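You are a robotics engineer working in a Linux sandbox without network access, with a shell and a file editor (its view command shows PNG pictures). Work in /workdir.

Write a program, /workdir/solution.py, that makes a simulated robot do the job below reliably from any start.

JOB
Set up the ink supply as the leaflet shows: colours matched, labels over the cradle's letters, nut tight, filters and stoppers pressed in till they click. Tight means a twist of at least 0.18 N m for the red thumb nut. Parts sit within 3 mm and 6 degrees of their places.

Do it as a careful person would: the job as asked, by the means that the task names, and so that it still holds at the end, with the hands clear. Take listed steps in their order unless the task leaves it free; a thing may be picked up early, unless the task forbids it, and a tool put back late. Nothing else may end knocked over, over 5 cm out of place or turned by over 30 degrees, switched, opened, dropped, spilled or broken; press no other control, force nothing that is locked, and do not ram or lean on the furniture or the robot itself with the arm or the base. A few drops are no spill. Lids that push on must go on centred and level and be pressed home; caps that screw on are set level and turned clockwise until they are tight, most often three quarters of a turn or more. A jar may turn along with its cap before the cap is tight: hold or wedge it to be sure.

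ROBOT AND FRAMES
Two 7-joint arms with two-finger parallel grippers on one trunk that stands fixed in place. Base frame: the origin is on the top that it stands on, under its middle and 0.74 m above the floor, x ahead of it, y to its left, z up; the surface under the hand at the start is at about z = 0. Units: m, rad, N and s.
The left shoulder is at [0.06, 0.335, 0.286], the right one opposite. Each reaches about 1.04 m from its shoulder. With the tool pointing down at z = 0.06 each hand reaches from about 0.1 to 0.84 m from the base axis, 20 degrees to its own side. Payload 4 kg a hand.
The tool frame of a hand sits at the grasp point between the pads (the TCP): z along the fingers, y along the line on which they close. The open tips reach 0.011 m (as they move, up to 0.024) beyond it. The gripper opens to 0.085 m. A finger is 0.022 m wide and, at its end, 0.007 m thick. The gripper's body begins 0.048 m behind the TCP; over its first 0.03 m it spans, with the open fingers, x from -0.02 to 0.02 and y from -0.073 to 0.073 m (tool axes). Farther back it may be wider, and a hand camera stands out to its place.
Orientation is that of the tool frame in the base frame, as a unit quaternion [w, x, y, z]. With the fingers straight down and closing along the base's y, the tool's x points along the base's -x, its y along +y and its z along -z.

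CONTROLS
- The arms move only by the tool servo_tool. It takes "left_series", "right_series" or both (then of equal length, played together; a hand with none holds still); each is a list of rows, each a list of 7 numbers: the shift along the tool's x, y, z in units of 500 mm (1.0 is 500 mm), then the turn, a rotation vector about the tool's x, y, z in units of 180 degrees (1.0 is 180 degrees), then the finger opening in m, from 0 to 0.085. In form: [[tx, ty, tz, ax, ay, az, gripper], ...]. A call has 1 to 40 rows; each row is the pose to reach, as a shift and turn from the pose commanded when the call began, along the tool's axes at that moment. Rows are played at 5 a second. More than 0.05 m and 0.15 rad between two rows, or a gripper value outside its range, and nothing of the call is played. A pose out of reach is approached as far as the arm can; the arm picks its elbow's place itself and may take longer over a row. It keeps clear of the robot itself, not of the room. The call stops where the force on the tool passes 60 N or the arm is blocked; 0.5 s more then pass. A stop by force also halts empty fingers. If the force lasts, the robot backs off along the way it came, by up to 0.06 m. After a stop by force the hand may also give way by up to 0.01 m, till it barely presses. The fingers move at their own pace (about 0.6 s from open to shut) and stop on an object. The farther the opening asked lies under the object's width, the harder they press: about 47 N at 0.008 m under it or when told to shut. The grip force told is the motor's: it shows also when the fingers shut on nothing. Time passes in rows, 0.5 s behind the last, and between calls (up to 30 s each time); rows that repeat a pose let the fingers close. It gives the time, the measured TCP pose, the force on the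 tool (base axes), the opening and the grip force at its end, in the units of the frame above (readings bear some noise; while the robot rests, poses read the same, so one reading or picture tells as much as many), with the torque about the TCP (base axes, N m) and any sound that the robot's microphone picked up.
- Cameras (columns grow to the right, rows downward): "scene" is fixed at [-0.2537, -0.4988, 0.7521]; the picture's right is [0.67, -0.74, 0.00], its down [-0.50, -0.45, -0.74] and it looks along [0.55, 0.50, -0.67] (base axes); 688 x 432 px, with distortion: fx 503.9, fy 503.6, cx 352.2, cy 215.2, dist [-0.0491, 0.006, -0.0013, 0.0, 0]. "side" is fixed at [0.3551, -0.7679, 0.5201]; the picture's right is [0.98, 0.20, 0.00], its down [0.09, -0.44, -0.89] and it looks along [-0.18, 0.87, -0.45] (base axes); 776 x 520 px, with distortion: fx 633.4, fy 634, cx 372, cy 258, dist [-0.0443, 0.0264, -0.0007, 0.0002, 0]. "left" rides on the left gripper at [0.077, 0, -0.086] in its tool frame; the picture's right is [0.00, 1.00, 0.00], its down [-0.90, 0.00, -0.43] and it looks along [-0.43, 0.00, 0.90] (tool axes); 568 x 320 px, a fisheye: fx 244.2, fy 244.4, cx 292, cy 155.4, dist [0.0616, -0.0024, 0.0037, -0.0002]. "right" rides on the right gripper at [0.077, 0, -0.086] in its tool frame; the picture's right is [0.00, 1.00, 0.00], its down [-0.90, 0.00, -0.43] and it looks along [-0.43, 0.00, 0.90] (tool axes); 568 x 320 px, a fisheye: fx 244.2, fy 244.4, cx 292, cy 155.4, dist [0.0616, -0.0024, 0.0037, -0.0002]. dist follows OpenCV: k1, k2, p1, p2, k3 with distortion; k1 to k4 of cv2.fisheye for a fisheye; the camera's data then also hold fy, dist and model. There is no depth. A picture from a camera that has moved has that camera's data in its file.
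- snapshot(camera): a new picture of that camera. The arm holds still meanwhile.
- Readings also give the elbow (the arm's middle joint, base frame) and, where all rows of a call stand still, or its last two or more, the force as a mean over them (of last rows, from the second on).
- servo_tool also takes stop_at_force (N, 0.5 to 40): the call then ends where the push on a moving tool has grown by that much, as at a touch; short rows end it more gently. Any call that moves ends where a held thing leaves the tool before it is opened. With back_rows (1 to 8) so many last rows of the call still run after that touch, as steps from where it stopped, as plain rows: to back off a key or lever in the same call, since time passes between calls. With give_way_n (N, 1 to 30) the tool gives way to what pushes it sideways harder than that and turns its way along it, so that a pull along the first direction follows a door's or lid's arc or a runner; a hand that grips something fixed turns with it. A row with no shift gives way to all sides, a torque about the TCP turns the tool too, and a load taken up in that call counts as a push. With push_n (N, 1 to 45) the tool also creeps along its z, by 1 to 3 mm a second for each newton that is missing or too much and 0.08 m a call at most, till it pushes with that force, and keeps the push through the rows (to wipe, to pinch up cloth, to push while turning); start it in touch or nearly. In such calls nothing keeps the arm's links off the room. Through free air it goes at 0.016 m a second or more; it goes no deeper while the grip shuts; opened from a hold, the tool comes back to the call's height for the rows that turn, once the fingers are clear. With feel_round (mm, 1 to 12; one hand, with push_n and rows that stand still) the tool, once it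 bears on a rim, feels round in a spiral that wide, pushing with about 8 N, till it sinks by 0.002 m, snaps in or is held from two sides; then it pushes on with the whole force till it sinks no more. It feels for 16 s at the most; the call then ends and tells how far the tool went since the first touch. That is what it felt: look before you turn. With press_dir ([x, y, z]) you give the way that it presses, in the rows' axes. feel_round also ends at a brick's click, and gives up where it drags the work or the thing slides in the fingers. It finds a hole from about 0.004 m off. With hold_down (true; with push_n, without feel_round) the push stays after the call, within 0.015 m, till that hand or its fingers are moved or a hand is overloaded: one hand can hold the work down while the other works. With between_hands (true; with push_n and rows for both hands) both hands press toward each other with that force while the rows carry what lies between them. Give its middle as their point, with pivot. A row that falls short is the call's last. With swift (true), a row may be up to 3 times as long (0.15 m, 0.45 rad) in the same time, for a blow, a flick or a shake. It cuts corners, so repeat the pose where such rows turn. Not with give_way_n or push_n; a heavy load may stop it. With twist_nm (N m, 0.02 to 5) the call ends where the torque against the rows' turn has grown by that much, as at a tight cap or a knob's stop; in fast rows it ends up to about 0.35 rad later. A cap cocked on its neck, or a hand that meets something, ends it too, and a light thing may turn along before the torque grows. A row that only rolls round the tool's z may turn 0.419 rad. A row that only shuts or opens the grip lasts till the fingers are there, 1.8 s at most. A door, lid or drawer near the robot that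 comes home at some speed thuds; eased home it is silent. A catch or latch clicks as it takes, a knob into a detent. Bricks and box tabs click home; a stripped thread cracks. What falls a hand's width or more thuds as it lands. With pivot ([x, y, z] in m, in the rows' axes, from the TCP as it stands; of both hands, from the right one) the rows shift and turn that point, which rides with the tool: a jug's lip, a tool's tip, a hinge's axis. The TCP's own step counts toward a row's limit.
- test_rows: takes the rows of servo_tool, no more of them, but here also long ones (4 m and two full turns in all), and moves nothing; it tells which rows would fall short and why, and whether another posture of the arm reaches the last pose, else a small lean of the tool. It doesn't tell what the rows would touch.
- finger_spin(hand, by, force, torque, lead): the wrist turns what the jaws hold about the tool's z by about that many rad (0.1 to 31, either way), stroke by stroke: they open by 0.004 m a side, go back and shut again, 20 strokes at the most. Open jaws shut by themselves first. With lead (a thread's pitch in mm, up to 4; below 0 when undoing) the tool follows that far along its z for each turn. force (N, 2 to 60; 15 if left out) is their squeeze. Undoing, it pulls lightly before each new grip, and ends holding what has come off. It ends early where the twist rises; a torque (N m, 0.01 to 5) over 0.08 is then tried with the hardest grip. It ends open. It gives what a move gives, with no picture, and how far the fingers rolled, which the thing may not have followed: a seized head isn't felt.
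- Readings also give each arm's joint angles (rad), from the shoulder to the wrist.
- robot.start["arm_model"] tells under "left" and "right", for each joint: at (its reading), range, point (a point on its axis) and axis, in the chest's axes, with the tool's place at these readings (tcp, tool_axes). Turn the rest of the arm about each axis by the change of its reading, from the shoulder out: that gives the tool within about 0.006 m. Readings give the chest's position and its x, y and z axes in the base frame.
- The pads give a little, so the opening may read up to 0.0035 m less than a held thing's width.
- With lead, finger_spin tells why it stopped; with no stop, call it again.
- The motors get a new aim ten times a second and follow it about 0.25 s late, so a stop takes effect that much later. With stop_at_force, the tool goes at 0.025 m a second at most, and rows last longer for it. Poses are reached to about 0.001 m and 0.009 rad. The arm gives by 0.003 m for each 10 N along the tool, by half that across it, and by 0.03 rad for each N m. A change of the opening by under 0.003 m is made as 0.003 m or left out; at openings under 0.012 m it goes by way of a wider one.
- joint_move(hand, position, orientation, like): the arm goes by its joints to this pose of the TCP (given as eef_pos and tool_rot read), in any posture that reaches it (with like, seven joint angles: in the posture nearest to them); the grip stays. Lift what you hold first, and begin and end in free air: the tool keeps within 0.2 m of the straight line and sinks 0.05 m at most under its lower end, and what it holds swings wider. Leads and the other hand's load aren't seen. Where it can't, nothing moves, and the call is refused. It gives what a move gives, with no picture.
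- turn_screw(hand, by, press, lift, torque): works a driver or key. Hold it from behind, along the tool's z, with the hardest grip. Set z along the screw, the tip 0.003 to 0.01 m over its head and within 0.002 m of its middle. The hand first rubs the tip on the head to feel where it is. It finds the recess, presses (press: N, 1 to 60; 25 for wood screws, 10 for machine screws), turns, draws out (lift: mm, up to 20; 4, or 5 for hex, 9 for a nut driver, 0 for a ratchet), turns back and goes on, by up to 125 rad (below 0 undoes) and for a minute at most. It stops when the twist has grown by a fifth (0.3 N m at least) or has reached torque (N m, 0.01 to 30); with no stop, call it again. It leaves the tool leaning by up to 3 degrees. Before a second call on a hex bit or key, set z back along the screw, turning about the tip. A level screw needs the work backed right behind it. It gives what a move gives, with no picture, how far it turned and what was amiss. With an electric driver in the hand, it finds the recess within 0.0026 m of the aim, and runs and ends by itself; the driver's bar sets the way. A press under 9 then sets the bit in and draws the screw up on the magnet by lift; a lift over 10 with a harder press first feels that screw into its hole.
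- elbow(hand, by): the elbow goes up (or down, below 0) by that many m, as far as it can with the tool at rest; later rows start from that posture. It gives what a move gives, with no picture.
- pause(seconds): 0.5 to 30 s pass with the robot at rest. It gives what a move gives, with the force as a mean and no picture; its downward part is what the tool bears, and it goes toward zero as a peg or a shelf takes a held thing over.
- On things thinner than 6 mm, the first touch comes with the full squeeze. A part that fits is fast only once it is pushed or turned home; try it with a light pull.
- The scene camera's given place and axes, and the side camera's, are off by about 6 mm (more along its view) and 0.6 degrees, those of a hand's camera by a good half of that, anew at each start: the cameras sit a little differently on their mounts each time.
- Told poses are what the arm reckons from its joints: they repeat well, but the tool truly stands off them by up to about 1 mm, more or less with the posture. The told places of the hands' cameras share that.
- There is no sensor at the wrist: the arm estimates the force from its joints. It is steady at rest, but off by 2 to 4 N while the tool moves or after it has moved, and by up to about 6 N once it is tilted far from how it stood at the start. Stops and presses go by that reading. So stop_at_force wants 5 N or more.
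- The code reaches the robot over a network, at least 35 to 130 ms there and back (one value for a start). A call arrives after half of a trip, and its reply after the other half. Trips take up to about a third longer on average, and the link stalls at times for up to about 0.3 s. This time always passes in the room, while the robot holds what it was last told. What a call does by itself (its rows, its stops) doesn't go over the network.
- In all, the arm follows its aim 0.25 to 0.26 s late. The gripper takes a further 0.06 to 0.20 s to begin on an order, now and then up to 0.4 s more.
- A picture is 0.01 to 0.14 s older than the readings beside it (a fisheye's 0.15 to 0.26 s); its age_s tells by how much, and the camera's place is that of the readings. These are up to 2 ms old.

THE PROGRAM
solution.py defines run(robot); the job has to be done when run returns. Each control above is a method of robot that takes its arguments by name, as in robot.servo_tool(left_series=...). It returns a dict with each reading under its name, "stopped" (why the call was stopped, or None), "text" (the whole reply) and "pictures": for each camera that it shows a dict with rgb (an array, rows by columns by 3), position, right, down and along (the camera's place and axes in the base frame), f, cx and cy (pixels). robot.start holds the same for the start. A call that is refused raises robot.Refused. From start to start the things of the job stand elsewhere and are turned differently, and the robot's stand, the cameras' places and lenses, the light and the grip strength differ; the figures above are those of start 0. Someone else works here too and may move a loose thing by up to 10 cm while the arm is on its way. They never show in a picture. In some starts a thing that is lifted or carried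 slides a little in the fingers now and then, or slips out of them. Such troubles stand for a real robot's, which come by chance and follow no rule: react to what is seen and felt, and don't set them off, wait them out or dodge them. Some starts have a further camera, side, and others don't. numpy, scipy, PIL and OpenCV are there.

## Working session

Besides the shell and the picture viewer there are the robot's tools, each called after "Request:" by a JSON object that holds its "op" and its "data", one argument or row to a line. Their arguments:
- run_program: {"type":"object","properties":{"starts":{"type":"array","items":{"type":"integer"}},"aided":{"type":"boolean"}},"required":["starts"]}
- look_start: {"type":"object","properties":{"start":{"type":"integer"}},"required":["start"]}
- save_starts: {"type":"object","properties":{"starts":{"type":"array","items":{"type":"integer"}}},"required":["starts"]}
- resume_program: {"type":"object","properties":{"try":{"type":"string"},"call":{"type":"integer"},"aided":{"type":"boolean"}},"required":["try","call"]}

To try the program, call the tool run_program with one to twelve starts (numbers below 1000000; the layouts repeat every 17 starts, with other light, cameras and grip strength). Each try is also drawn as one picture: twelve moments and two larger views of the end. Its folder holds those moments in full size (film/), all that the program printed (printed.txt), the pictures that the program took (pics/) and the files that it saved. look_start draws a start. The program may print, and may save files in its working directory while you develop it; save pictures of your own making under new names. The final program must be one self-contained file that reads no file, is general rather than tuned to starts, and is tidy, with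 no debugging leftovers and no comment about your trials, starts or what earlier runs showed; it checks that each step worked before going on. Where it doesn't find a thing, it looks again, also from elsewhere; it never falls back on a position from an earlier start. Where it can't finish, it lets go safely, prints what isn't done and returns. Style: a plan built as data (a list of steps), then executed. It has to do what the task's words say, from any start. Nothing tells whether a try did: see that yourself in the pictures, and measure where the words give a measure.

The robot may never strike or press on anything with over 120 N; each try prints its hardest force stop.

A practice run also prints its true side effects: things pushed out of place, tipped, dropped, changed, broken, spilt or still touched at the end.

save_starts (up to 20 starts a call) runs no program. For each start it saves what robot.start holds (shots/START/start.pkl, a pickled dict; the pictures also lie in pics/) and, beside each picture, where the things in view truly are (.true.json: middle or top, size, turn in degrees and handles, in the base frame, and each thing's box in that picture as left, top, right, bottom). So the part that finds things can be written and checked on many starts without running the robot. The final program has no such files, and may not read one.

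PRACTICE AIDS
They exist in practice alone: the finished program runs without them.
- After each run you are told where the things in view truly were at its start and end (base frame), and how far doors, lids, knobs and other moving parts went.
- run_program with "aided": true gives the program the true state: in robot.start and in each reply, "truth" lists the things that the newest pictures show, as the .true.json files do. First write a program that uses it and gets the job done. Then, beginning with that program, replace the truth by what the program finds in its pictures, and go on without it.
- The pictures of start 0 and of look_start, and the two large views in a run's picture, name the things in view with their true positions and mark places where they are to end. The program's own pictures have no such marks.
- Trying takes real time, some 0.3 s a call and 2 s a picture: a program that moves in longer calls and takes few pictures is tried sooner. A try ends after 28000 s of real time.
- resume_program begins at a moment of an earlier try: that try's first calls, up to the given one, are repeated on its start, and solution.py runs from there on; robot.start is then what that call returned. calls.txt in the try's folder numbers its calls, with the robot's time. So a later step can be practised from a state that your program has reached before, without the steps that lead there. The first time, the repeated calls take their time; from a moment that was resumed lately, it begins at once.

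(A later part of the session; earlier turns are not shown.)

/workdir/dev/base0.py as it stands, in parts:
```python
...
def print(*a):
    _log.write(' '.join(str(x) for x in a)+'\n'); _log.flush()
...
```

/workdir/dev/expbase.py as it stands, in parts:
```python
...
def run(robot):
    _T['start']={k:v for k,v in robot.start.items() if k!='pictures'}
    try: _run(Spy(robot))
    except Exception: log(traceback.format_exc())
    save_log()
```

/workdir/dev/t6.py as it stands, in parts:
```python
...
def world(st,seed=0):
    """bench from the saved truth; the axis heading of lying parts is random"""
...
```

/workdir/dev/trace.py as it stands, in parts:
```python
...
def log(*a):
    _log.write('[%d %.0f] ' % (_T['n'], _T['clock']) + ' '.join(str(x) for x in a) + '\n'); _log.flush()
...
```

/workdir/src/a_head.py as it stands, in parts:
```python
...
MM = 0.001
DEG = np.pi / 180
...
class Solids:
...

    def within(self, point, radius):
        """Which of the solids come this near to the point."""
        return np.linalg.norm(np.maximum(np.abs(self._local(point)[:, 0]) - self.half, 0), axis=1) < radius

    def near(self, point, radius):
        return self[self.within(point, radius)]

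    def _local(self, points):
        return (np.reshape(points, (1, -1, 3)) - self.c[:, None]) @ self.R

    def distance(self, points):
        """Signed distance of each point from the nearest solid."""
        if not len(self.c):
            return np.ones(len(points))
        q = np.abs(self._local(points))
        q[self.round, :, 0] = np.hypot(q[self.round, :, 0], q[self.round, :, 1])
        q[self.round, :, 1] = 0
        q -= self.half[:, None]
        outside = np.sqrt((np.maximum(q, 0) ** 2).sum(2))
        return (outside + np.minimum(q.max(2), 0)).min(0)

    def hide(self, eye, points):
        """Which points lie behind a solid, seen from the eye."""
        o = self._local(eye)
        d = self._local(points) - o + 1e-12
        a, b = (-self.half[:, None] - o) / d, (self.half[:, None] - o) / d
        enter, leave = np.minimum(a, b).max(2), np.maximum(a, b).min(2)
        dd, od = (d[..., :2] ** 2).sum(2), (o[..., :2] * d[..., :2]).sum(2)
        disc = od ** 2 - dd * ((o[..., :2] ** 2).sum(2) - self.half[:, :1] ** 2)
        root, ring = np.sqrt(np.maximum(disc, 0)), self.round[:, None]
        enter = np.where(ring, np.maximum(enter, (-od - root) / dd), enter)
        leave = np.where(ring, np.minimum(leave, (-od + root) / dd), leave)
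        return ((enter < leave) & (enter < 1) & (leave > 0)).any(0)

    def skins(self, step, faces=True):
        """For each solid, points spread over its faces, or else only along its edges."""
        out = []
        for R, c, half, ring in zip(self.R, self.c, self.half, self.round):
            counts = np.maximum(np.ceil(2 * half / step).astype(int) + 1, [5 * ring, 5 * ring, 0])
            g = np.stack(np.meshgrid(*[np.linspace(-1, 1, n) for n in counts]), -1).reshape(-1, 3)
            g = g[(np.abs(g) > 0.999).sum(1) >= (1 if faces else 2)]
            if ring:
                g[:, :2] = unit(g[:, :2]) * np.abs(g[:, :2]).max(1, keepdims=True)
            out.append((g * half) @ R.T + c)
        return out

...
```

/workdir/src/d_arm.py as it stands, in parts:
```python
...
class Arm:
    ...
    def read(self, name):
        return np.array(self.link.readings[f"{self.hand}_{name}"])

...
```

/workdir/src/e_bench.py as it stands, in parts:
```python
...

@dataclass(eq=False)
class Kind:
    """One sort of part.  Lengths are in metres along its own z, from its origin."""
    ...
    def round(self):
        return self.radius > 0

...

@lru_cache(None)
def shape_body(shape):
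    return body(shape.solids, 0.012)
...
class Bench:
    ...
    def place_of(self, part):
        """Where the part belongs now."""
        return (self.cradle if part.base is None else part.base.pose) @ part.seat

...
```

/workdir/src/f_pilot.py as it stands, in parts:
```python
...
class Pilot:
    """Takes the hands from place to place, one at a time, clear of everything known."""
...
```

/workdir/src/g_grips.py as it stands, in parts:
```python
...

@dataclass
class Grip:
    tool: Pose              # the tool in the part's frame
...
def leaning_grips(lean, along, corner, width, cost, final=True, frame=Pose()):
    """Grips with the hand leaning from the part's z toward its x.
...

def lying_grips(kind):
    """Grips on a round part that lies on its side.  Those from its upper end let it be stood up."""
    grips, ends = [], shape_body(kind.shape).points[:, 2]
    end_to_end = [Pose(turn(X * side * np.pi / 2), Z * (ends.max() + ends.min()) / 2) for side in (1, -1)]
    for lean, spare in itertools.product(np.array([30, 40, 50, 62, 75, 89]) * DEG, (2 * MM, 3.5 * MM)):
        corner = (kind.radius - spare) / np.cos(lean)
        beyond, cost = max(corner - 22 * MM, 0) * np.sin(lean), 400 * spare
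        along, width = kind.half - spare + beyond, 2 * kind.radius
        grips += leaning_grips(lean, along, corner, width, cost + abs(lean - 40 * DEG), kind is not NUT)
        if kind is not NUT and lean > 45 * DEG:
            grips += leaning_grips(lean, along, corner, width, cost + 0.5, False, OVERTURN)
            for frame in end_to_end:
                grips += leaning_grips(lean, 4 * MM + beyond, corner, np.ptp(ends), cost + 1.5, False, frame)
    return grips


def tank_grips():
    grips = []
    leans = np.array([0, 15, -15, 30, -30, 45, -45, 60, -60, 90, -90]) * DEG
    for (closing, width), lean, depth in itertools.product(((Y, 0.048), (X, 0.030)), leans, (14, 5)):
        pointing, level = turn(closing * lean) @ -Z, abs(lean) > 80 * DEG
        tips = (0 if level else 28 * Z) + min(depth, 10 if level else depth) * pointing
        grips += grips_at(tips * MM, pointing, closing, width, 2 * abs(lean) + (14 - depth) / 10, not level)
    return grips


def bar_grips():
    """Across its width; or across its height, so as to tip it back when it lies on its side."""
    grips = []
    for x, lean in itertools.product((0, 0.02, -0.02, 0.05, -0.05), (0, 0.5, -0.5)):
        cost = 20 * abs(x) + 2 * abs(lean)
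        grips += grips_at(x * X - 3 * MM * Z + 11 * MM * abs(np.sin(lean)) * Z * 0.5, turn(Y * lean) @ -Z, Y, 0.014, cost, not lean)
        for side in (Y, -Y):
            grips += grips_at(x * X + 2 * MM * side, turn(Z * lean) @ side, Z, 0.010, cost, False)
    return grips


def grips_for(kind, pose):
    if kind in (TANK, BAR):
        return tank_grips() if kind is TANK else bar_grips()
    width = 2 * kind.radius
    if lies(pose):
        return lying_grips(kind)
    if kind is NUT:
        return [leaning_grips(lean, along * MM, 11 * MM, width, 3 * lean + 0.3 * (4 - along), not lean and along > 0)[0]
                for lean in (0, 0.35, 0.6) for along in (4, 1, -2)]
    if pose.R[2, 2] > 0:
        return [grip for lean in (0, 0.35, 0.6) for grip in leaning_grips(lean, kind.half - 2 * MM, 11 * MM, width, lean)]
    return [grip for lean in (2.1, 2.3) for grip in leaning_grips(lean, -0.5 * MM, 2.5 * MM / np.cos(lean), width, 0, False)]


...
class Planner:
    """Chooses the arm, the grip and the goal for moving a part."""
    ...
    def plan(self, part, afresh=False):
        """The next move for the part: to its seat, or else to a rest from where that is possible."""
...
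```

```bash
cd /workdir && cat dev/t6.py dev/t17.py dev/trace.py dev/expbase.py dev/dbg.py dev/fake.py dev/load.py dev/ds.py dev/lg.sh dev/t9.py
```

```text
exec(open('/workdir/dev/load.py').read())
def world(st,seed=0):
    """bench from the saved truth; the axis heading of lying parts is random"""
    b=Bench(); rng=np.random.default_rng(st+100*seed); txt=open('truth_all.txt').read().split('-- ')[1:][st].split('\n')[1:]
    free=lambda k,c:next(p for p in b.parts if p.kind is k and p.pose is None and p.colour==c)
    for l in txt:
        if not l.strip() or 'box' in l: continue
        w=l.split(); name=' '.join(w[:-5]); x,y,z,yaw,tilt=map(float,w[-5:])
        if name=='clamp bar': b.board=upright((x-.11,y+.21,0)); free(BAR,'white').pose=upright((x,y,z),yaw*DEG)
        elif name=='ink tank cradle': b.cradle=upright((x,y,.009),yaw*DEG)
        elif 'nut' in name: free(NUT,'red').pose=upright((x,y,z))
        elif 'ink tank' in name:
            R=turn(Z*yaw*DEG) if tilt<5 else turn(-X*tilt*DEG)@turn(Z*((np.pi if st==1 else 0) if st in(1,8,12) else np.pi/2))
            free(TANK,w[0]).pose=Pose(R,(x,y,z))@Pose(None,(0,0,-.006))
        elif 'filter' in name or 'stopper' in name:
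            k=FILTER if 'filter' in name else STOPPER
            h=(yaw+90*rng.choice([-1,1]))*DEG if seed<2 else rng.uniform(0,7)
            R=turn(Z*h)@turn(Y*(tilt if tilt!=91 else 90)*DEG); P=Pose(R,(x,y,z))@Pose(None,(0,0,.0005 if k is FILTER else .0035))
            if tilt==91: P.p[2]=(0.009 if z>.012 else 0)+k.radius
            free(k,'white' if k is FILTER else w[0]).pose=P
    return b
if __name__=='__main__':
  seed=int(sys.argv[1])
  for st in map(int,sys.argv[2:]):
    class R: start=pickle.load(open(f'shots/{st}/start.pkl','rb'))
    b=world(st,seed); pil=Pilot(R,b); pl=Planner(pil,b); out=[]; t=time.time()
    if st in(1,7,16): pil.crew=pil.arms[1:]
    for p in b.parts:
        s=p.name[:3]+{TANK:'T',STOPPER:'S'}.get(p.kind,'')+':'
        for k in range(4):
            try: T=pl.plan(p)
            except Trouble: s+='NONE'; break
            pil.active=T.arm; p.pose=T.goal
            s+='%s%.0f/%.0f'%(T.arm.hand[0],T.cost,angle(T.grip.tool.R[:,2],-Z)/DEG)
            if T.final: break
            s+='>'; p.pose=Pose(T.goal.R,(*T.goal.p[:2],.009+p.kind.height(T.goal.R)))
        p.pose=b.place_of(p); p.fitted=True; out.append(s)
    print(st,' '.join(out),'%.0fs'%(time.time()-t),flush=True)
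exec(open('/workdir/dev/t6.py').read().split("if __name__")[0])
# for each layout and port: which leans work at the port (best cost over azimuth), camera below / on top
for st in map(int,sys.argv[1:]):
    class R: start=pickle.load(open(f'shots/{st}/start.pkl','rb'))
    b=world(st); pil=Pilot(R,b); pl=Planner(pil,b); print('==',st)
    for p in b.parts:
        if p.kind in (FILTER,STOPPER):
            seats=[(0,b.place_of(p)@s) for s in spins(24)]; G=[g for g in lying_grips(p.kind) if g.final]; s=''
            for arm in pil.arms:
                s+=' '+arm.hand[0]+': '
                for cam in (0,1):
                    s+=' '.join('%3.1f'%c if c<10 else ' - ' for c in [pl.placing(arm,p,g,seats,arm.joints,np.inf)[0] for g in G[cam::4]])+' | '
            print('%-6s'%(p.name[:3]+p.base.colour[:3]),s,flush=True)
        p.pose=b.place_of(p); p.fitted=True
# ---- development tracing
import pickle, time, sys, traceback, builtins
np.set_printoptions(precision=2, suppress=True, linewidth=200)
_log = open('log.txt', 'w'); _T = {'n': 0, 'pics': [], 'truth': {}, 'clock': 0, 't0': time.time()}
def log(*a):
    _log.write('[%d %.0f] ' % (_T['n'], _T['clock']) + ' '.join(str(x) for x in a) + '\n'); _log.flush()
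def fmt(P): return '%s z%s' % (P.p * 1000, P.R[:, 2]) + ' yaw %.1f' % (P.yaw / DEG)
def dfmt(P): return '%s mm %s deg' % (P.p * 1000, rotvec(P.R) / DEG)
class Spy:
    def __init__(s, robot): s.r = robot; s.start = robot.start; s.Refused = robot.Refused; s.last = robot.start
    def __getattr__(s, name):
        def f(**k):
            try: r = getattr(s.r, name)(**k)
            except s.r.Refused as e:
                log('  REFUSED', name, e); raise
            _T['n'] += 1
            if name == 'snapshot':
                c = k['camera']; p = dict(r['pictures'][c]); p.update(cam=c, n=_T['n'], truth=r.get('truth'), opening=s.last.get(c + '_gripper_width'),
                    tool=(s.last.get(c + '_eef_pos'), s.last.get(c + '_tool_rot')))
                _T['pics'].append(p); log('  snap', c, '#%d' % (len(_T['pics']) - 1))
            elif name != 'test_rows':
                h = k.get('hand') or ('left' if 'left_series' in k else 'right'); s.last = r; _T['clock'] = r['clock']
                o = {a: b for a, b in k.items() if a not in ('left_series', 'right_series', 'position', 'orientation', 'like', 'hand')}
                extra = {a: (b[:90].replace('the force on the tool changed by as much as was asked','FORCE') if a == 'stopped' else b) for a, b in r.items() if not a.startswith(('left', 'right', 'chest', 'clock', 'text', 'pictures', 'truth', 'stopped ')) and b is not None}
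                tail = [l for l in r['text'].split('\n') if l.strip() and not l.startswith(('left', 'right', 'chest', 'clock', 'stopped', 'heard'))]
                log('  ', name[:5], h[0], o or '', 'p', np.array(r[h + '_eef_pos']) * 1000, 'F', np.array(r[h + '_ft_force']).round(0), 'w %.1f' % (r[h + '_gripper_width'] * 1000),
                    ('q %s' % np.array(r[h + '_joint angles'])) if name == 'joint_move' or _T.get('q') else '', extra or '', tail or '')
            return r
        return f
def save_log():
    pickle.dump(_T['pics'], open('log.pkl', 'wb')); log('real time %.0f' % (time.time() - _T['t0']))
def measure(pil,arm,shape,guess,views,screens=None,shift=(4,4,1),tilt=(.3,.3,3)):
    f=refine(shape,guess,views,freedom(shift,tilt),screens,reaches=(7,5,3.5,2.5,2,2))
    log('measure',fmt(f.pose),'sup %.2f n %d'%(f.support,f.count),'moved',dfmt(guess.inv()@f.pose)); return f.pose
def lookat(pil,arm,p,dist,ways):
    return [pil.look_from(arm,eye_pose(p,dist,heading*DEG,pitch*DEG)) for heading,pitch in ways]
def pick(pil,arm,part,grip,squeeze=0.008,hover=0.055):
    T=part.pose@grip.tool
    pil.travel(arm,T.shifted(Z*hover),grip.opening,T)
    v=arm.look(); part.pose=measure(pil,arm,part.kind.shape,part.pose,[v],pil.bench.screens(part),(3,3,.5),(.3,.3,2))
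    T=part.pose@grip.tool
    arm.glide(T.shifted(Z*0.02)); arm.glide(T,stop_at_force=8); log('pick err',dfmt(T.inv()@arm.pose))
    arm.grip(grip.width-squeeze,3)
    arm.load=part; arm.hold=arm.pose.inv()@part.pose; arm.hold.p[1]=0; part.pose=None
    log('hold',dfmt(arm.hold)); arm.shift(Z*0.05)
def align(pil,arm,part,target_shape,target,seat,gap,screens,n=2):
    for k in range(n):
        v=arm.look()
        g=v.tool@arm.hold
        f=refine(part.kind.shape,g,[v],freedom((1,.7,1),(.5,3,.5),v.tool.R))
        held=f.pose; log('held sup %.2f n %d'%(f.support,f.count),'moved (tool axes)',(held.p-g.p)@v.tool.R*1000,rotvec(held.R@g.R.T)@v.tool.R/DEG)
        arm.hold=v.tool.inv()@held
        target=measure(pil,arm,target_shape,target,[v],screens+part.kind.shape.solids.placed(held),(2,2,1),(.3,.3,1))
        want=(target@seat).shifted(Z*(part.kind.depth+gap))
        if part.kind.round: want=Pose(swing(held.R[:,2],want.R[:,2])@held.R,want.p)
        T=want@held.inv()@arm.pose
        e=(want.p-held.p); log('align err',e*1000,rotvec(want.R@held.R.T)/DEG)
        if np.linalg.norm(e[:2])<0.0005 and want.gap(held)[1]<0.5*DEG: break
        arm.glide(T,rest=2)
    return target,held
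def dump(pil,name):
    b=pil.bench; d=lambda P:None if P is None else (P.R,P.p)
    pickle.dump(dict(n=_T['n'],board=d(b.board),cradle=d(b.cradle),parts=[(p.name,[TANK,BAR,NUT,FILTER,STOPPER].index(p.kind),p.colour,d(p.pose),p.fitted) for p in b.parts],
        arms=[(a.lens.error,a.lens.gains,a.opening,b.parts.index(a.load) if a.load else None,d(a.hold),a.chain.__dict__ and None) for a in pil.arms],active=pil.arms.index(pil.active),start=_T['start']),open(name+'.pkl','wb')); log('dumped',name)
def restore(robot,path):
    s=pickle.load(open(path,'rb')); u=lambda x:None if x is None else Pose(*x); _T['start']=s['start']
    robot.start={**s['start'],**robot.start}; robot.last=robot.start
    b=Bench(); pil=Pilot(robot,b); b.board,b.cradle=u(s['board']),u(s['cradle'])
    b.parts=[Part(n,[TANK,BAR,NUT,FILTER,STOPPER][k],c,u(P),f) for n,k,c,P,f in s['parts']]
    for a,(e,g,o,l,h,_) in zip(pil.arms,s['arms']): a.lens.error,a.lens.gains,a.opening,a.load,a.hold=e,g,o,None if l is None else b.parts[l],u(h)
    pil.active=pil.arms[s['active']]; _T['n']=s['n']
    return pil,b
def run(robot):
    _T['start']={k:v for k,v in robot.start.items() if k!='pictures'}
    try: _run(Spy(robot))
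    except Exception: log(traceback.format_exc())
    save_log()
_route0=Pilot._route
def _route1(self,arm,target,onward,hand,obstacles):
    try: return _route0(self,arm,target,onward,hand,obstacles)
    except Trouble:
        log('ROUTE from',fmt(arm.pose),arm.joints,'to',fmt(target),'gaps',obstacles.gap(hand.placed(arm.pose)),obstacles.gap(hand.placed(target)),self.bench.obstacles(arm.load).gap(hand.placed(target)))
        q,s=arm.chain.postures(onward); log(len(q),q[np.argsort(s)[:3]],np.sort(s)[:3])
        for k in np.argsort(s)[:2]:
            J=arm.chain.place(q[k])[0]; log('forearm',obstacles.solids.distance(np.linspace(J[3],J[5],5)),arm.chain.follow(q[k],onward,raised(target,hand)))
        raise
Pilot._route=_route1
# kinematic stand-in for the robot (blank pictures); usage: python3 dev/fake.py START
import sys,os,pickle,numpy as np
class Fake:
    class Refused(Exception): pass
    def __init__(s,st,G):
        s.G=G; s.start=pickle.load(open(f'/workdir/shots/{st}/start.pkl','rb')); s.t=0
        s.ch={h:G['Chain'](s.start,h) for h in('left','right')}; s.q={h:np.array(s.start[h+'_joint angles']) for h in s.ch}; s.w={h:.085 for h in s.ch}
        s.cmd={h:s.ch[h].place(s.q[h])[2] for h in s.ch}; s.pic=s.start['pictures']; s.start={**s.start,**s.read()}
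    def ik(s,h,P,q):
        c=s.ch[h]
        for i in range(30):
            pts,ax,T=c.place(q); e=np.r_[P.p-T.p,.3*s.G['rotvec'](P.R@T.R.T)]
            if np.linalg.norm(e)<1e-5: break
            J=np.c_[np.cross(ax,T.p-pts),.3*ax].T; d=J.T@np.linalg.solve(J@J.T+1e-5*np.eye(6),e)
            q=np.clip(q+d*min(1,.3/np.abs(d).max()),c.limits[0]+.03,c.limits[1]-.03)
        return q
    def read(s,stopped=None):
        from scipy.spatial.transform import Rotation
        r=dict(stopped=stopped,text='',clock=s.t)
        for h,c in s.ch.items():
            T=c.place(s.q[h])[2]
            r.update({h+'_eef_pos':T.p.tolist(),h+'_tool_rot':np.roll(Rotation.from_matrix(T.R).as_quat(),1).tolist(),h+'_joint angles':s.q[h].tolist(),h+'_gripper_width':s.w[h],h+'_ft_force':[0,0,0],h+'_ft_torque':[0,0,0],h+'_mean force':[0,0,0]})
        return r
    def servo_tool(s,left_series=None,right_series=None,**k):
        h='left' if left_series else 'right'; rows=np.array(left_series or right_series); assert 1<=len(rows)<=40
        d=np.diff(np.r_[np.zeros((1,6)),rows[:,:6]],axis=0)
        if np.linalg.norm(d[:,:3],axis=1).max()*.5>.05 or np.linalg.norm(d[:,3:],axis=1).max()*np.pi>.15 or rows[:,6].max()>.085: raise s.Refused('rows too long')
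        for r in rows:
            P=s.cmd[h]@s.G['Pose'](s.G['turn'](r[3:6]*np.pi),r[:3]*.5); s.q[h]=s.ik(h,P,s.q[h]); s.w[h]=r[6]
        s.cmd[h]=s.ch[h].place(s.q[h])[2]; s.t+=.2*len(rows)+.5
        return s.read()
    def joint_move(s,hand,position,orientation,like):
        from scipy.spatial.transform import Rotation
        P=s.G['Pose'](Rotation.from_quat(np.roll(orientation,-1)).as_matrix(),position); q=s.ik(hand,P,np.array(like))
        s.t+=1+np.abs(q-s.q[hand]).max()/.38; s.q[hand]=q; s.cmd[hand]=P; return s.read()
    def snapshot(s,camera):
        C=s.ch[camera].place(s.q[camera])[2]@s.G['CAMERA_MOUNT']
        return dict(pictures={camera:{**s.pic[camera],'rgb':np.full((320,568,3),90,np.uint8),'position':C.p,'right':C.R[:,0],'down':C.R[:,1],'along':C.R[:,2]}})
    def pause(s,**k): return s.read()
    def finger_spin(s,**k): return s.read()
if __name__=='__main__':
    os.makedirs('/workdir/runs/fake',exist_ok=True); os.chdir('/workdir/runs/fake')
    G={'__name__':'__main__'}; exec(compile(open('/workdir/solution.py').read(),'/workdir/solution.py','exec'),G)
    G['run'](Fake(int(sys.argv[1]),G))
import sys,pickle,glob,time; sys.path.insert(0,'/workdir')
for _f in sorted(glob.glob('/workdir/src/*.py')): exec(compile(open(_f).read(),_f,'exec'))
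from dev.mont import mont
np.set_printoptions(precision=3,suppress=True,linewidth=170)
def draw(view,items,scale=2,r=None,screens=None,at=None):
    im=cv2.resize(view.rgb,None,fx=scale,fy=scale,interpolation=cv2.INTER_CUBIC)
    for shape,pose in items:
        pts,n,o,s=find_edges(view,shape,pose,screens,2)
        for q,oo,ss in zip(view.project(pts),o,s):
            cv2.circle(im,tuple(np.round((q+.5)*scale-.5).astype(int)),1 if scale>2 else 0,(0,255,0) if ss>0.1 and abs(oo)<0.8 else (255,0,0),-1)
    if r:
        c=(view.project(items[0][1].p if at is None else at)+.5)*scale
        im=cv2.getRectSubPix(im,(int(2*r*scale),int(2*r*scale)),(float(np.clip(c[0],0,im.shape[1]-1)),float(np.clip(c[1],0,im.shape[0]-1))))
    return im[::-1,::-1].copy()
exec(open('/workdir/dev/load.py').read())
KINDS=[TANK,BAR,NUT,FILTER,STOPPER]
def things(p):
    T=p['truth']; return T if isinstance(T,list) else T['things']
def dataset(run):
    L=pickle.load(open(f'/workdir/runs/{run}/log.pkl','rb')); s=pickle.load(open(f'/workdir/runs/{run}/end.pkl','rb'))
    lens={}
    for h,a in zip(HANDS,s['arms']): lens[h]=Lens(); lens[h].error=a[0]
    V=[]
    for p in L:
        v=View(p,lens[p['cam']],min(p['opening'],OPEN)); v.tag=p.get('tag'); v.hand=p['cam']; v.n=p['n']; V.append(v); v.balanced
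    b=Bench(); b.board,b.cradle=Pose(*s['board']),Pose(*s['cradle'])
    truth={}
    for p in L:
        for t in things(p): truth[(t['name'],tuple(t['centre']))]=t
    return b,V,list(truth.values())
RUNS=['015_start%d'%k for k in (18,19,21,26,30)]
def crop(v,point,r,scale,img=None):
    im=v.rgb if img is None else img
    c=v.project(np.array(point)); im=cv2.getRectSubPix(im,(2*r,2*r),(float(np.clip(c[0],0,567)),float(np.clip(c[1],0,319))))
    return cv2.resize(im,None,fx=scale,fy=scale,interpolation=cv2.INTER_CUBIC)
#!/bin/bash
# lg.sh RUN [tail]
grep -v -E "^\[[0-9 ]+\]  +(snap|joint|servo [lr]  p .* w [0-9.]+ *$)" /workdir/runs/$1*/log.txt | cut -c1-${3:-200} | tail -${2:-60}
exec(open('/workdir/dev/load.py').read())
L=pickle.load(open(sys.argv[1]+'/log.pkl','rb')); ns=list(map(int,sys.argv[3:]))
mont([p['rgb'][::-1,::-1].copy() for n in ns for p in L if p['n']==n],sys.argv[2],2,1.25)
```

View /workdir/start0/pics/000_scene.png

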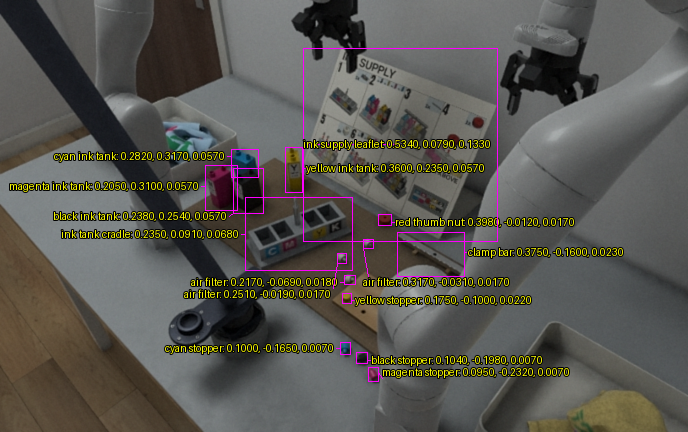

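```bash
cd /workdir && cat > dev/t18.py <<'E'
exec(open('/workdir/dev/t6.py').read().split("if __name__")[0])
import cProfile,pstats
st=3
class R: start=pickle.load(open(f'shots/{st}/start.pkl','rb'))
b=world(st); pil=Pilot(R,b); pl=Planner(pil,b)
for p in b.parts[:6]: p.pose=b.place_of(p); p.fitted=True
cProfile.run('T=pl.plan(b.parts[6])','/tmp/prof')
pstats.Stats('/tmp/prof').sort_stats('cumtime').print_stats(22)
E
timeout 300 python3 dev/t18.py | cut -c1-150 | tail -32; python3 - <<'E'
import os; print(os.cpu_count())
E
grep -n "real time" runs/015*/log.txt
```

```text
Tue Dec 29 19:39:15 2026    /tmp/prof

         446192 function calls in 0.966 seconds

   Ordered by: cumulative time
   List reduced from 200 to 22 due to restriction <22>

   ncalls  tottime  percall  cumtime  percall filename:lineno(function)
        1    0.000    0.000    0.966    0.966 {built-in method builtins.exec}
        1    0.000    0.000    0.966    0.966 <string>:1(<module>)
        1    0.000    0.000    0.966    0.966 /workdir/src/g_grips.py:140(plan)
        1    0.000    0.000    0.965    0.965 /workdir/src/g_grips.py:199(transfer)
       43    0.002    0.000    0.619    0.014 /workdir/src/g_grips.py:123(crowding)
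      269    0.016    0.000    0.590    0.002 /workdir/src/e_bench.py:87(gap)
        1    0.001    0.001    0.585    0.585 /workdir/src/g_grips.py:171(pickings)
      539    0.109    0.000    0.538    0.001 /workdir/src/a_head.py:121(distance)
        9    0.001    0.000    0.380    0.042 /workdir/src/g_grips.py:184(placing)
     8711    0.364    0.000    0.364    0.000 {method 'reduce' of 'numpy.ufunc' objects}
      256    0.003    0.000    0.297    0.001 /workdir/src/f_pilot.py:51(ease)
     1120    0.001    0.000    0.239    0.000 {method 'max' of 'numpy.ndarray' objects}
      604    0.045    0.000    0.227    0.000 /workdir/src/d_arm.py:42(postures)
      147    0.004    0.000    0.209    0.001 /workdir/src/d_arm.py:64(follow)
     1151    0.001    0.000    0.101    0.000 {method 'sum' of 'numpy.ndarray' objects}
      808    0.096    0.000    0.098    0.000 /workdir/src/a_head.py:118(_local)
     1028    0.009    0.000    0.051    0.000 /workdir/src/d_arm.py:8(zyz)
      495    0.010    0.000    0.041    0.000 /workdir/src/a_head.py:34(rotvec)


2
runs/015_start18/log.txt:138:[126 240] real time 199
runs/015_start19/log.txt:150:[138 281] real time 225
runs/015_start21/log.txt:153:[141 287] real time 239
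runs/015_start26/log.txt:150:[137 303] real time 239
runs/015_start30/log.txt:151:[139 291] real time 239
runs/015_start33/log.txt:62:[42 115] real time 85
```

```bash
cd /workdir && python3 - <<'E'
import re
s=open('src/a_head.py').read()
a=s.index('    def within(self, point, radius):'); b=s.index('    def skins(self, step')
s=s[:a]+'''    def near(self, point, radius):
        beyond = np.maximum(np.abs(self._local(point)[..., 0]) - self.half.T, 0)
        return self[np.linalg.norm(beyond, axis=0) < radius]

    def _local(self, points):
        """The points in each solid's own frame, indexed by axis, solid and point."""
        axes = self.R.transpose(2, 0, 1)
        return axes @ np.reshape(points, (-1, 3)).T - (axes * self.c).sum(2, keepdims=True)

    def distance(self, points):
        """Signed distance of each point from the nearest solid."""
        q = np.abs(self._local(points))
        q[0, self.round] = np.sqrt(q[0, self.round] ** 2 + q[1, self.round] ** 2)
        q[1, self.round] = 0
        q -= self.half.T[..., None]
        inside = np.minimum(q.max(0), 0)
        return (np.sqrt((np.maximum(q, 0, out=q) ** 2).sum(0)) + inside).min(0, initial=1)

    def hide(self, eye, points):
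        """Which points lie behind a solid, seen from the eye."""
        o, half = self._local(eye), self.half.T[..., None]
        d = self._local(points) - o + 1e-12
        a, b = (-half - o) / d, (half - o) / d
        enter, leave = np.minimum(a, b).max(0), np.maximum(a, b).min(0)
        dd, od = (d[:2] ** 2).sum(0), (o[:2] * d[:2]).sum(0)
        disc = od ** 2 - dd * ((o[:2] ** 2).sum(0) - half[0] ** 2)
        root, ring = np.sqrt(np.maximum(disc, 0)), self.round[:, None]
        enter = np.where(ring, np.maximum(enter, (-od - root) / dd), enter)
        leave = np.where(ring, np.minimum(leave, (-od + root) / dd), leave)
        return ((enter < leave) & (enter < 1) & (leave > 0)).any(0)

'''+s[b:]
open('src/a_head.py','w').write(s)
E
grep -n "within" src/*.py; timeout 300 python3 dev/t18.py | cut -c1-150 | sed -n 3,16p; sed -n 1,60p dev/exp2.py; python3 - <<'E'
import pickle
s=pickle.load(open('/workdir/shots/0/start.pkl','rb')); print(s.keys()); print(s['text'][:1500] if 'text' in s else '')
E
```

```text
         448616 function calls in 0.531 seconds

   Ordered by: cumulative time
   List reduced from 199 to 22 due to restriction <22>

   ncalls  tottime  percall  cumtime  percall filename:lineno(function)
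        1    0.000    0.000    0.531    0.531 {built-in method builtins.exec}
        1    0.000    0.000    0.531    0.531 <string>:1(<module>)
        1    0.000    0.000    0.530    0.530 /workdir/src/g_grips.py:140(plan)
        1    0.000    0.000    0.530    0.530 /workdir/src/g_grips.py:199(transfer)
      256    0.003    0.000    0.294    0.001 /workdir/src/f_pilot.py:51(ease)
        9    0.001    0.000    0.275    0.031 /workdir/src/g_grips.py:184(placing)
        1    0.001    0.001    0.255    0.255 /workdir/src/g_grips.py:171(pickings)
      604    0.044    0.000    0.226    0.000 /workdir/src/d_arm.py:42(postures)
def truth(name):
    T=_T['pics'][-1]['truth']; T=T if isinstance(T,list) else T['things']
    return [t for t in T if t['name']==name]
def _run(robot):
    pil,bench=restore(robot,'/workdir/runs/010_start17/end.pkl'); pl=Planner(pil,bench); P={p.name:p for p in bench.parts}
    P['cyan'].pose=upright((.282,.32,.051),-173*DEG); P['cyan'].fitted=False
    P['black'].pose=bench.cradle@upright((.0723,0,.054))
    arm=pil.active; bar=arm.load
    bar.pose=bench.cradle@upright((0,0,.101)); bar.fitted=True; arm.load=None; arm.opening=0.04; _T['n']=200
    arm.lens.error=np.array([1,-3.2,-2.9,1,2.2,-.4])*1e-3; bench.move_cradle(upright((.2337,.0916,.009),-18*DEG))
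    part=P['nut']; part.pose=upright((.35,-.053,.017))
    for k in range(3):
      try:
        _,V=pil.watch(part.pose.p,(0.15,0.2),but=part); part.pose=upright(truth('red thumb nut')[0]['centre'])
        part.pose=measure(pil,arm,part.kind.shape,part.pose,V,bench.screens(part))
        t=pl.transfer(part,[(0,bench.cradle@upright((0,0,.114))@s) for s in spins(12)]); arm=t.arm; seat=bench.cradle.inv()@t.goal; part.pose=t.start
        pick(pil,arm,part,t.grip,0.008,0.04)
        T=bench.cradle@seat@arm.hold.inv()
        pil.travel(arm,T.shifted(Z*(part.kind.depth+0.008)),None,T); break
      except Trouble as e:
        log(e); arm.load=None; part.pose=upright((*arm.pose.p[:2],.017))
    cr,held=align(pil,arm,part,CRADLE,bench.cradle,seat,0.005,bench.screens(cradle=False),3); bench.move_cradle(cr)
    dump(pil,'nut')
    arm.shift(-Z*0.02,stride=0.002,stop_at_force=5)
    foot=lambda:log('bottom at',(arm.pose@arm.hold)((0,0,part.kind.foot))*1000-cr.p*1000,'T',arm.read('ft_torque'))
    foot(); arm.look()
    for by in (3,12,31,31,31):
        r=pil.arms[0].link.call('finger_spin',hand=arm.hand,by=by,torque=0.25,lead=1.0); foot(); log(arm.joints); arm.look()
        if r['stopped']: break
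    arm.opening=arm.width; arm.shift(Z*0.03,rest=1); arm.look()
    dump(pil,'end')
dict_keys(['stopped', 'text', 'clock', 'left_eef_pos', 'left_tool_rot', 'left_ft_force', 'left_ft_torque', 'left_gripper_width', 'left_gripper_force', 'left_joint angles', 'left_elbow', 'right_eef_pos', 'right_tool_rot', 'right_ft_force', 'right_ft_torque', 'right_gripper_width', 'right_gripper_force', 'right_joint angles', 'right_elbow', 'chest position', 'chest axes', 'pictures', 'arm_model'])
clock: 0.0
left_eef_pos: [0.4305, 0.1614, 0.3248]
left_tool_rot: [0.0, -0.001, 1.0, -0.001]
left_ft_force: [0.0, 0.0, 0.0]
left_ft_torque: [0.0, 0.0, 0.0]
left_gripper_width: 0.0853
left_gripper_force: 0.0
left_joint angles: [-0.079, 0.307, -0.686, 1.511, 0.194, 1.393, 2.522]
left_elbow: [0.1821, 0.346, 0.688]
right_eef_pos: [0.4793, -0.2555, 0.3362]
right_tool_rot: [0.0, 0.0, 1.0, 0.001]
right_ft_force: [0.0, 0.0, 0.0]
right_ft_torque: [0.0, 0.0, 0.0]
right_gripper_width: 0.0853
right_gripper_force: 0.0
right_joint angles: [-0.559, 0.525, -1.223, 1.412, 0.49, 1.538, 2.508]
right_elbow: [0.23, -0.4472, 0.6531]
chest position: [-0.0001, 0.0001, 0.2858]
chest axes: [[1.0, 0.0004, 0.0], [-0.0004, 1.0, 0.0], [0.0, 0.0, 1.0]]
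```

```bash
cd /workdir && ls runs; grep -h -E "heard|stopped" runs/01*/log.txt | cut -c1-330 | sort -u -k5 | head -20; python3 - <<'E'
import pickle
L=pickle.load(open('/workdir/runs/015_start18/log.pkl','rb')); t=L[-1]['truth']; print(type(t)); print(t if not isinstance(t,list) else t[:2])
E
```

```text
002_start0
003_start1
003_start12
003_start14
003_start2
003_start8
004_start0
005_start0
006_start0
007_start0
008_start0
009_start0
010_start17
011_start17
012_start17
013_start17
014_start18
014_start21
014_start26
014_start33
015_start18
015_start19
015_start21
015_start26
015_start30
015_start33
fake
[94 146]    servo r  p [277.6 318.2 135.5] F [-0. -0. -0.] w 39.6  {'stopped': 'stopped in row 2 (right hand): the held thing left the tool; the commanded pose is now the'} 
[200 292]    joint r  p [339.  -37.7 193.6] F [ 0. -1.  0.] w 22.1 q [ 0.89  0.35  0.1   1.82 -0.03  0.98  1.53] {'stopped': 'stopped (right hand): the held thing left the tool; the commanded pose is now the measured', 'heard': 'thud'} 
[202 297]    servo r  p [413.2  13.7  65.3] F [-1.  0.  0.] w 85.1  {'heard': 'thud'} 
<run_path>.Trouble: the right hand fell short of its aim (stopped (right hand): the held thing left the tool; the commanded pose is now the measured one)
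    raise Trouble(f"the {arm.hand} hand fell short of its aim ({reply['stopped'] or 'out of reach'})")
[178 289]    finge r {'by': 12, 'torque': 0.25, 'lead': 1.0} p [235.6  91.6 137.5] F [-1.  0.  1.] w 22.4  {'stopped': 'the twist at the wrist rose to the torque asked for', 'fingers rolled': 0.0, 'strokes': 2} ['fingers rolled: 0.0', 'strokes: 2']
[176 278]    finge r {'by': 3, 'torque': 0.25, 'lead': 1.0} p [236.1  91.3 137.2] F [-0.  2.  1.] w 22.4  {'stopped': 'the twist at the wrist rose to the torque asked for', 'fingers rolled': 0.035, 'strokes': 2} ['fingers rolled: 0.035', 'strokes: 2']
[180 300]    finge r {'by': 31, 'torque': 0.25, 'lead': 1.0} p [235.4  91.7 137.5] F [-1.  1. -0.] w 22.4  {'stopped': 'the twist at the wrist rose to the torque asked for', 'fingers rolled': 0.017, 'strokes': 2} ['fingers rolled: 0.017', 'strokes: 2']
[182 317]    finge r {'by': 31, 'torque': 0.25, 'lead': 1.0} p [235.8  92.1 137.2] F [-1.  0.  2.] w 22.4  {'stopped': 'the twist at the wrist rose to the torque asked for', 'fingers rolled': 0.017, 'strokes': 2} ['fingers rolled: 0.017', 'strokes: 2']
[149 227]    servo r {'stop_at_force': 7} p [236.6  91.1 132.7] F [-2.  2.  2.] w 13.9  {'stopped': 'stopped in row 11 (right hand): FORCE; the'} 
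[56 97]    servo r {'stop_at_force': 7} p [266.6  80.6  97.7] F [-0.  0.  2.] w 47.9  {'stopped': 'stopped in row 15 (right hand): FORCE; the'} 
[77 123]    servo r {'stop_at_force': 7} p [304.2  68.  111.1] F [0. 1. 2.] w 47.9  {'stopped': 'stopped in row 12 (right hand): FORCE; the'} 
<class 'list'>
[{'name': 'ink tank cradle', 'centre': [0.313, -0.326, 0.068], 'size': [0.21, 0.09, 0.117], 'yaw': 77.0, 'tilt': 0, 'foot_top_z': [0.009, 0.126]}, {'name': 'cyan ink tank', 'centre': [0.476, -0.006, 0.046], 'size': [0.03, 0.048, 0.096], 'yaw': -170.0, 'tilt': 54, 'foot_top_z': [-0.001, 0.094]}]
```

```bash
cd /workdir && grep -l finge runs/*/log.txt; for r in $(grep -l finge runs/*/log.txt); do echo $r; grep -v snap $r | cut -c1-220 | tail -32; done
```

```text
runs/011_start17/log.txt
runs/011_start17/log.txt
[165 257]    servo r  p [399.3 -12.2  36.9] F [-0.  1. -0.] w 23.1   
[165 257] hold [ 0.2   0.   19.72] mm [  -0.   -179.83   -0.03] deg
[166 258]    servo r  p [398.5 -11.7  87.5] F [-1.  3.  1.] w 23.1   
[167 259]    servo r  p [398.9 -11.6 192.6] F [-1.  2. -1.] w 23.1   
[168 262]    joint r  p [235.1  90.2 192.5] F [0. 0. 0.] w 23.1 q [ 1.15  0.46 -0.04  1.66  0.02  1.03  1.63]  
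[169 262]    servo r  p [234.   91.1 161.9] F [-0. -0.  1.] w 23.1   
[170 262] held sup 0.16 n 53 moved (tool axes) [-0.57  0.01 -0.58] [0.01 0.72 0.  ]
[170 262] measure [234.44  90.47   8.67] z[ 0.01 -0.    1.  ] yaw -18.3 sup 0.77 n 219 moved [-0.09 -0.   -0.12] mm [0.04 0.24 0.07] deg
[170 262] align err [ 1.89 -0.81 -4.36] [-0.21 -0.94  0.  ]
[171 264]    servo r  p [236.7  90.3 157.6] F [0. 0. 0.] w 23.1   
[172 264] held sup 0.18 n 54 moved (tool axes) [-0.12 -1.38  0.11] [-0.02 -2.68 -0.  ]
[172 264] measure [233.92  90.54   8.19] z[ 0.01 -0.    1.  ] yaw -18.2 sup 0.79 n 220 moved [-0.5  -0.1  -0.49] mm [-0.03  0.16  0.02] deg
[172 264] align err [-0.9   1.35 -0.46] [ 1.29  2.89 -0.01]
[173 265]    servo r  p [236.3  91.2 156.6] F [-0.  0. -0.] w 23.1   
[173 265] dumped nut
[174 267]    servo r {'stop_at_force': 5} p [236.3  91.  136.8] F [-0.  0.  0.] w 23.1   
[174 267] bottom at [  1.58  -0.79 101.36] T [-0.01  0.14 -0.06]
[176 278]    finge r {'by': 3, 'torque': 0.25, 'lead': 1.0} p [236.1  91.3 137.2] F [-0.  2.  1.] w 22.4  {'stopped': 'the twist at the wrist rose to the torque asked for', 'fingers rolled': 0.035, 'strokes': 2} ['finger
[176 278] bottom at [  1.44  -0.39 101.75] T [-0.24  0.07 -0.03]
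[176 278] [ 1.1   0.54 -0.06  1.73 -0.    0.88  1.57]
[178 289]    finge r {'by': 12, 'torque': 0.25, 'lead': 1.0} p [235.6  91.6 137.5] F [-1.  0.  1.] w 22.4  {'stopped': 'the twist at the wrist rose to the torque asked for', 'fingers rolled': 0.0, 'strokes': 2} ['fingers
[178 289] bottom at [  1.    -0.1  102.05] T [ 0.05 -0.03 -0.12]
[178 289] [ 1.1   0.54 -0.07  1.73  0.01  0.87  1.56]
[180 300]    finge r {'by': 31, 'torque': 0.25, 'lead': 1.0} p [235.4  91.7 137.5] F [-1.  1. -0.] w 22.4  {'stopped': 'the twist at the wrist rose to the torque asked for', 'fingers rolled': 0.017, 'strokes': 2} ['finge
[180 300] bottom at [  0.79   0.   102.05] T [-0.29  0.01 -0.14]
[180 300] [ 1.09  0.54 -0.08  1.73  0.01  0.87  1.55]
[182 317]    finge r {'by': 31, 'torque': 0.25, 'lead': 1.0} p [235.8  92.1 137.2] F [-1.  0.  2.] w 22.4  {'stopped': 'the twist at the wrist rose to the torque asked for', 'fingers rolled': 0.017, 'strokes': 2} ['finge
[182 317] bottom at [  1.2    0.51 101.75] T [-0.27  0.01 -0.04]
[182 317] [ 1.09  0.54 -0.1   1.73  0.02  0.87  1.54]
[184 318]    servo r  p [235.7  92.  167.7] F [-2.  2. -1.] w 22.4   
[185 318] dumped end
[185 318] real time 321
```

```bash
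cd /workdir && python3 - <<'E'
s=open('src/g_grips.py').read()
s=s.replace('''        along, width = kind.half - spare + beyond, 2 * kind.radius
''','''        along, width = 2.2 * MM + beyond, 2 * kind.radius
''')
s=s.replace("np.array([30, 40, 50, 62, 75, 89]) * DEG, (2 * MM, 3.5 * MM)","np.array([33, 41, 50, 62, 75, 89]) * DEG, (2 * MM, 3.5 * MM)")
s=s.replace("for grip in leaning_grips(lean, kind.half - 2 * MM, 11 * MM, width, lean)]","for grip in leaning_grips(lean, 2.2 * MM, 11 * MM, width, lean)]")
s=s.replace("@dataclass\nclass Grip:","@dataclass(eq=False)\nclass Grip:")
s=s.replace("def lying_grips(kind):","@lru_cache(None)\ndef lying_grips(kind):").replace("def tank_grips():","@lru_cache(None)\ndef tank_grips():").replace("def bar_grips():","@lru_cache(None)\ndef bar_grips():")
open('src/g_grips.py','w').write(s)
E
timeout 500 python3 dev/t17.py 1 9 | cut -c1-170
```

```text
== 1
filbla  l: 0.5 0.6 0.6 0.7 0.2 0.5 | 0.3 0.4 0.4 0.5 0.3 0.3 |  r:  -   -   -   -  0.5  -  |  -   -   -   -  0.4  -  | 
filcya  l:  -   -   -   -  1.0  -  |  -   -   -   -  1.1  -  |  r:  -   -   -   -  0.5 0.5 |  -   -   -   -  0.4 0.4 | 
filyel  l: 0.9 0.9 0.9 0.9 0.9 1.0 | 0.7 0.7 0.7 0.8 0.8 0.8 |  r:  -   -   -   -   -   -  |  -   -   -   -   -   -  | 
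filmag  l:  -   -   -   -   -   -  |  -   -   -   -   -   -  |  r:  -   -   -   -   -   -  |  -   -   -   -   -   -  | 
blabla  l: 1.1  -   -   -  0.8  -  | 1.5  -   -   -  1.0  -  |  r: 1.1 1.2  -   -  1.2  -  | 0.9 1.0  -   -  1.0  -  | 
cyacya  l:  -   -   -   -   -   -  |  -   -   -   -   -   -  |  r: 0.9 1.1  -   -  1.2 1.3 | 0.9 1.0  -   -  1.0  -  | 
yelyel  l:  -   -   -   -   -   -  |  -   -   -   -   -   -  |  r: 1.4 1.6  -   -   -   -  | 0.9 1.0  -   -   -   -  | 
magmag  l:  -   -   -   -   -   -  |  -   -   -   -   -   -  |  r: 1.4 1.6  -   -   -   -  | 0.9 1.0  -   -   -   -  | 
== 9
filbla  l: 0.3 0.4 0.5 0.7 0.5 0.5 | 0.5 0.6 0.6 0.7 0.4 0.4 |  r: 0.3 0.3 0.3 0.5 0.3 0.5 | 0.5 0.6 0.6 0.7 0.3 0.4 | 
filcya  l: 0.4 0.5 0.7 1.1 0.5 0.5 | 0.5 0.6 0.8 1.1 0.3 0.3 |  r: 0.3 0.5 0.5 0.7 0.5 0.5 | 0.6 0.6 0.6 0.7 0.4 0.5 | 
filyel  l: 0.6 0.6 0.8 0.9 1.0 1.0 | 0.7 0.6 0.8 0.9 0.9 0.9 |  r: 0.4 0.4 0.4 0.5 0.4 1.2 | 0.7 0.7 0.7 0.7 0.7 1.5 | 
filmag  l: 0.7 0.8 1.2 2.0 1.6  -  | 0.8 0.8 1.2 2.1 1.5  -  |  r: 0.4 0.4 0.5 0.6 0.4 1.0 | 0.7 0.7 0.7 0.7 0.6 1.0 | 
blabla  l:  -   -   -   -   -   -  |  -   -   -   -   -   -  |  r: 0.9 1.0  -   -  1.0 0.5 | 0.8 0.9  -   -  0.9 0.4 | 
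cyacya  l:  -   -   -   -   -   -  |  -   -   -   -   -   -  |  r: 1.0 1.1  -   -  1.0 0.5 | 0.9 1.0  -   -  0.9 0.5 | 
yelyel  l:  -   -   -   -   -   -  |  -   -   -   -   -   -  |  r: 1.0 1.1  -   -  1.0 0.6 | 0.8 0.9  -   -  0.9 0.4 | 
magmag  l:  -   -   -   -   -   -  |  -   -   -   -   -   -  |  r: 1.1 1.1  -   -  1.0 0.5 | 0.9 1.0  -   -  0.9 0.4 | 
```

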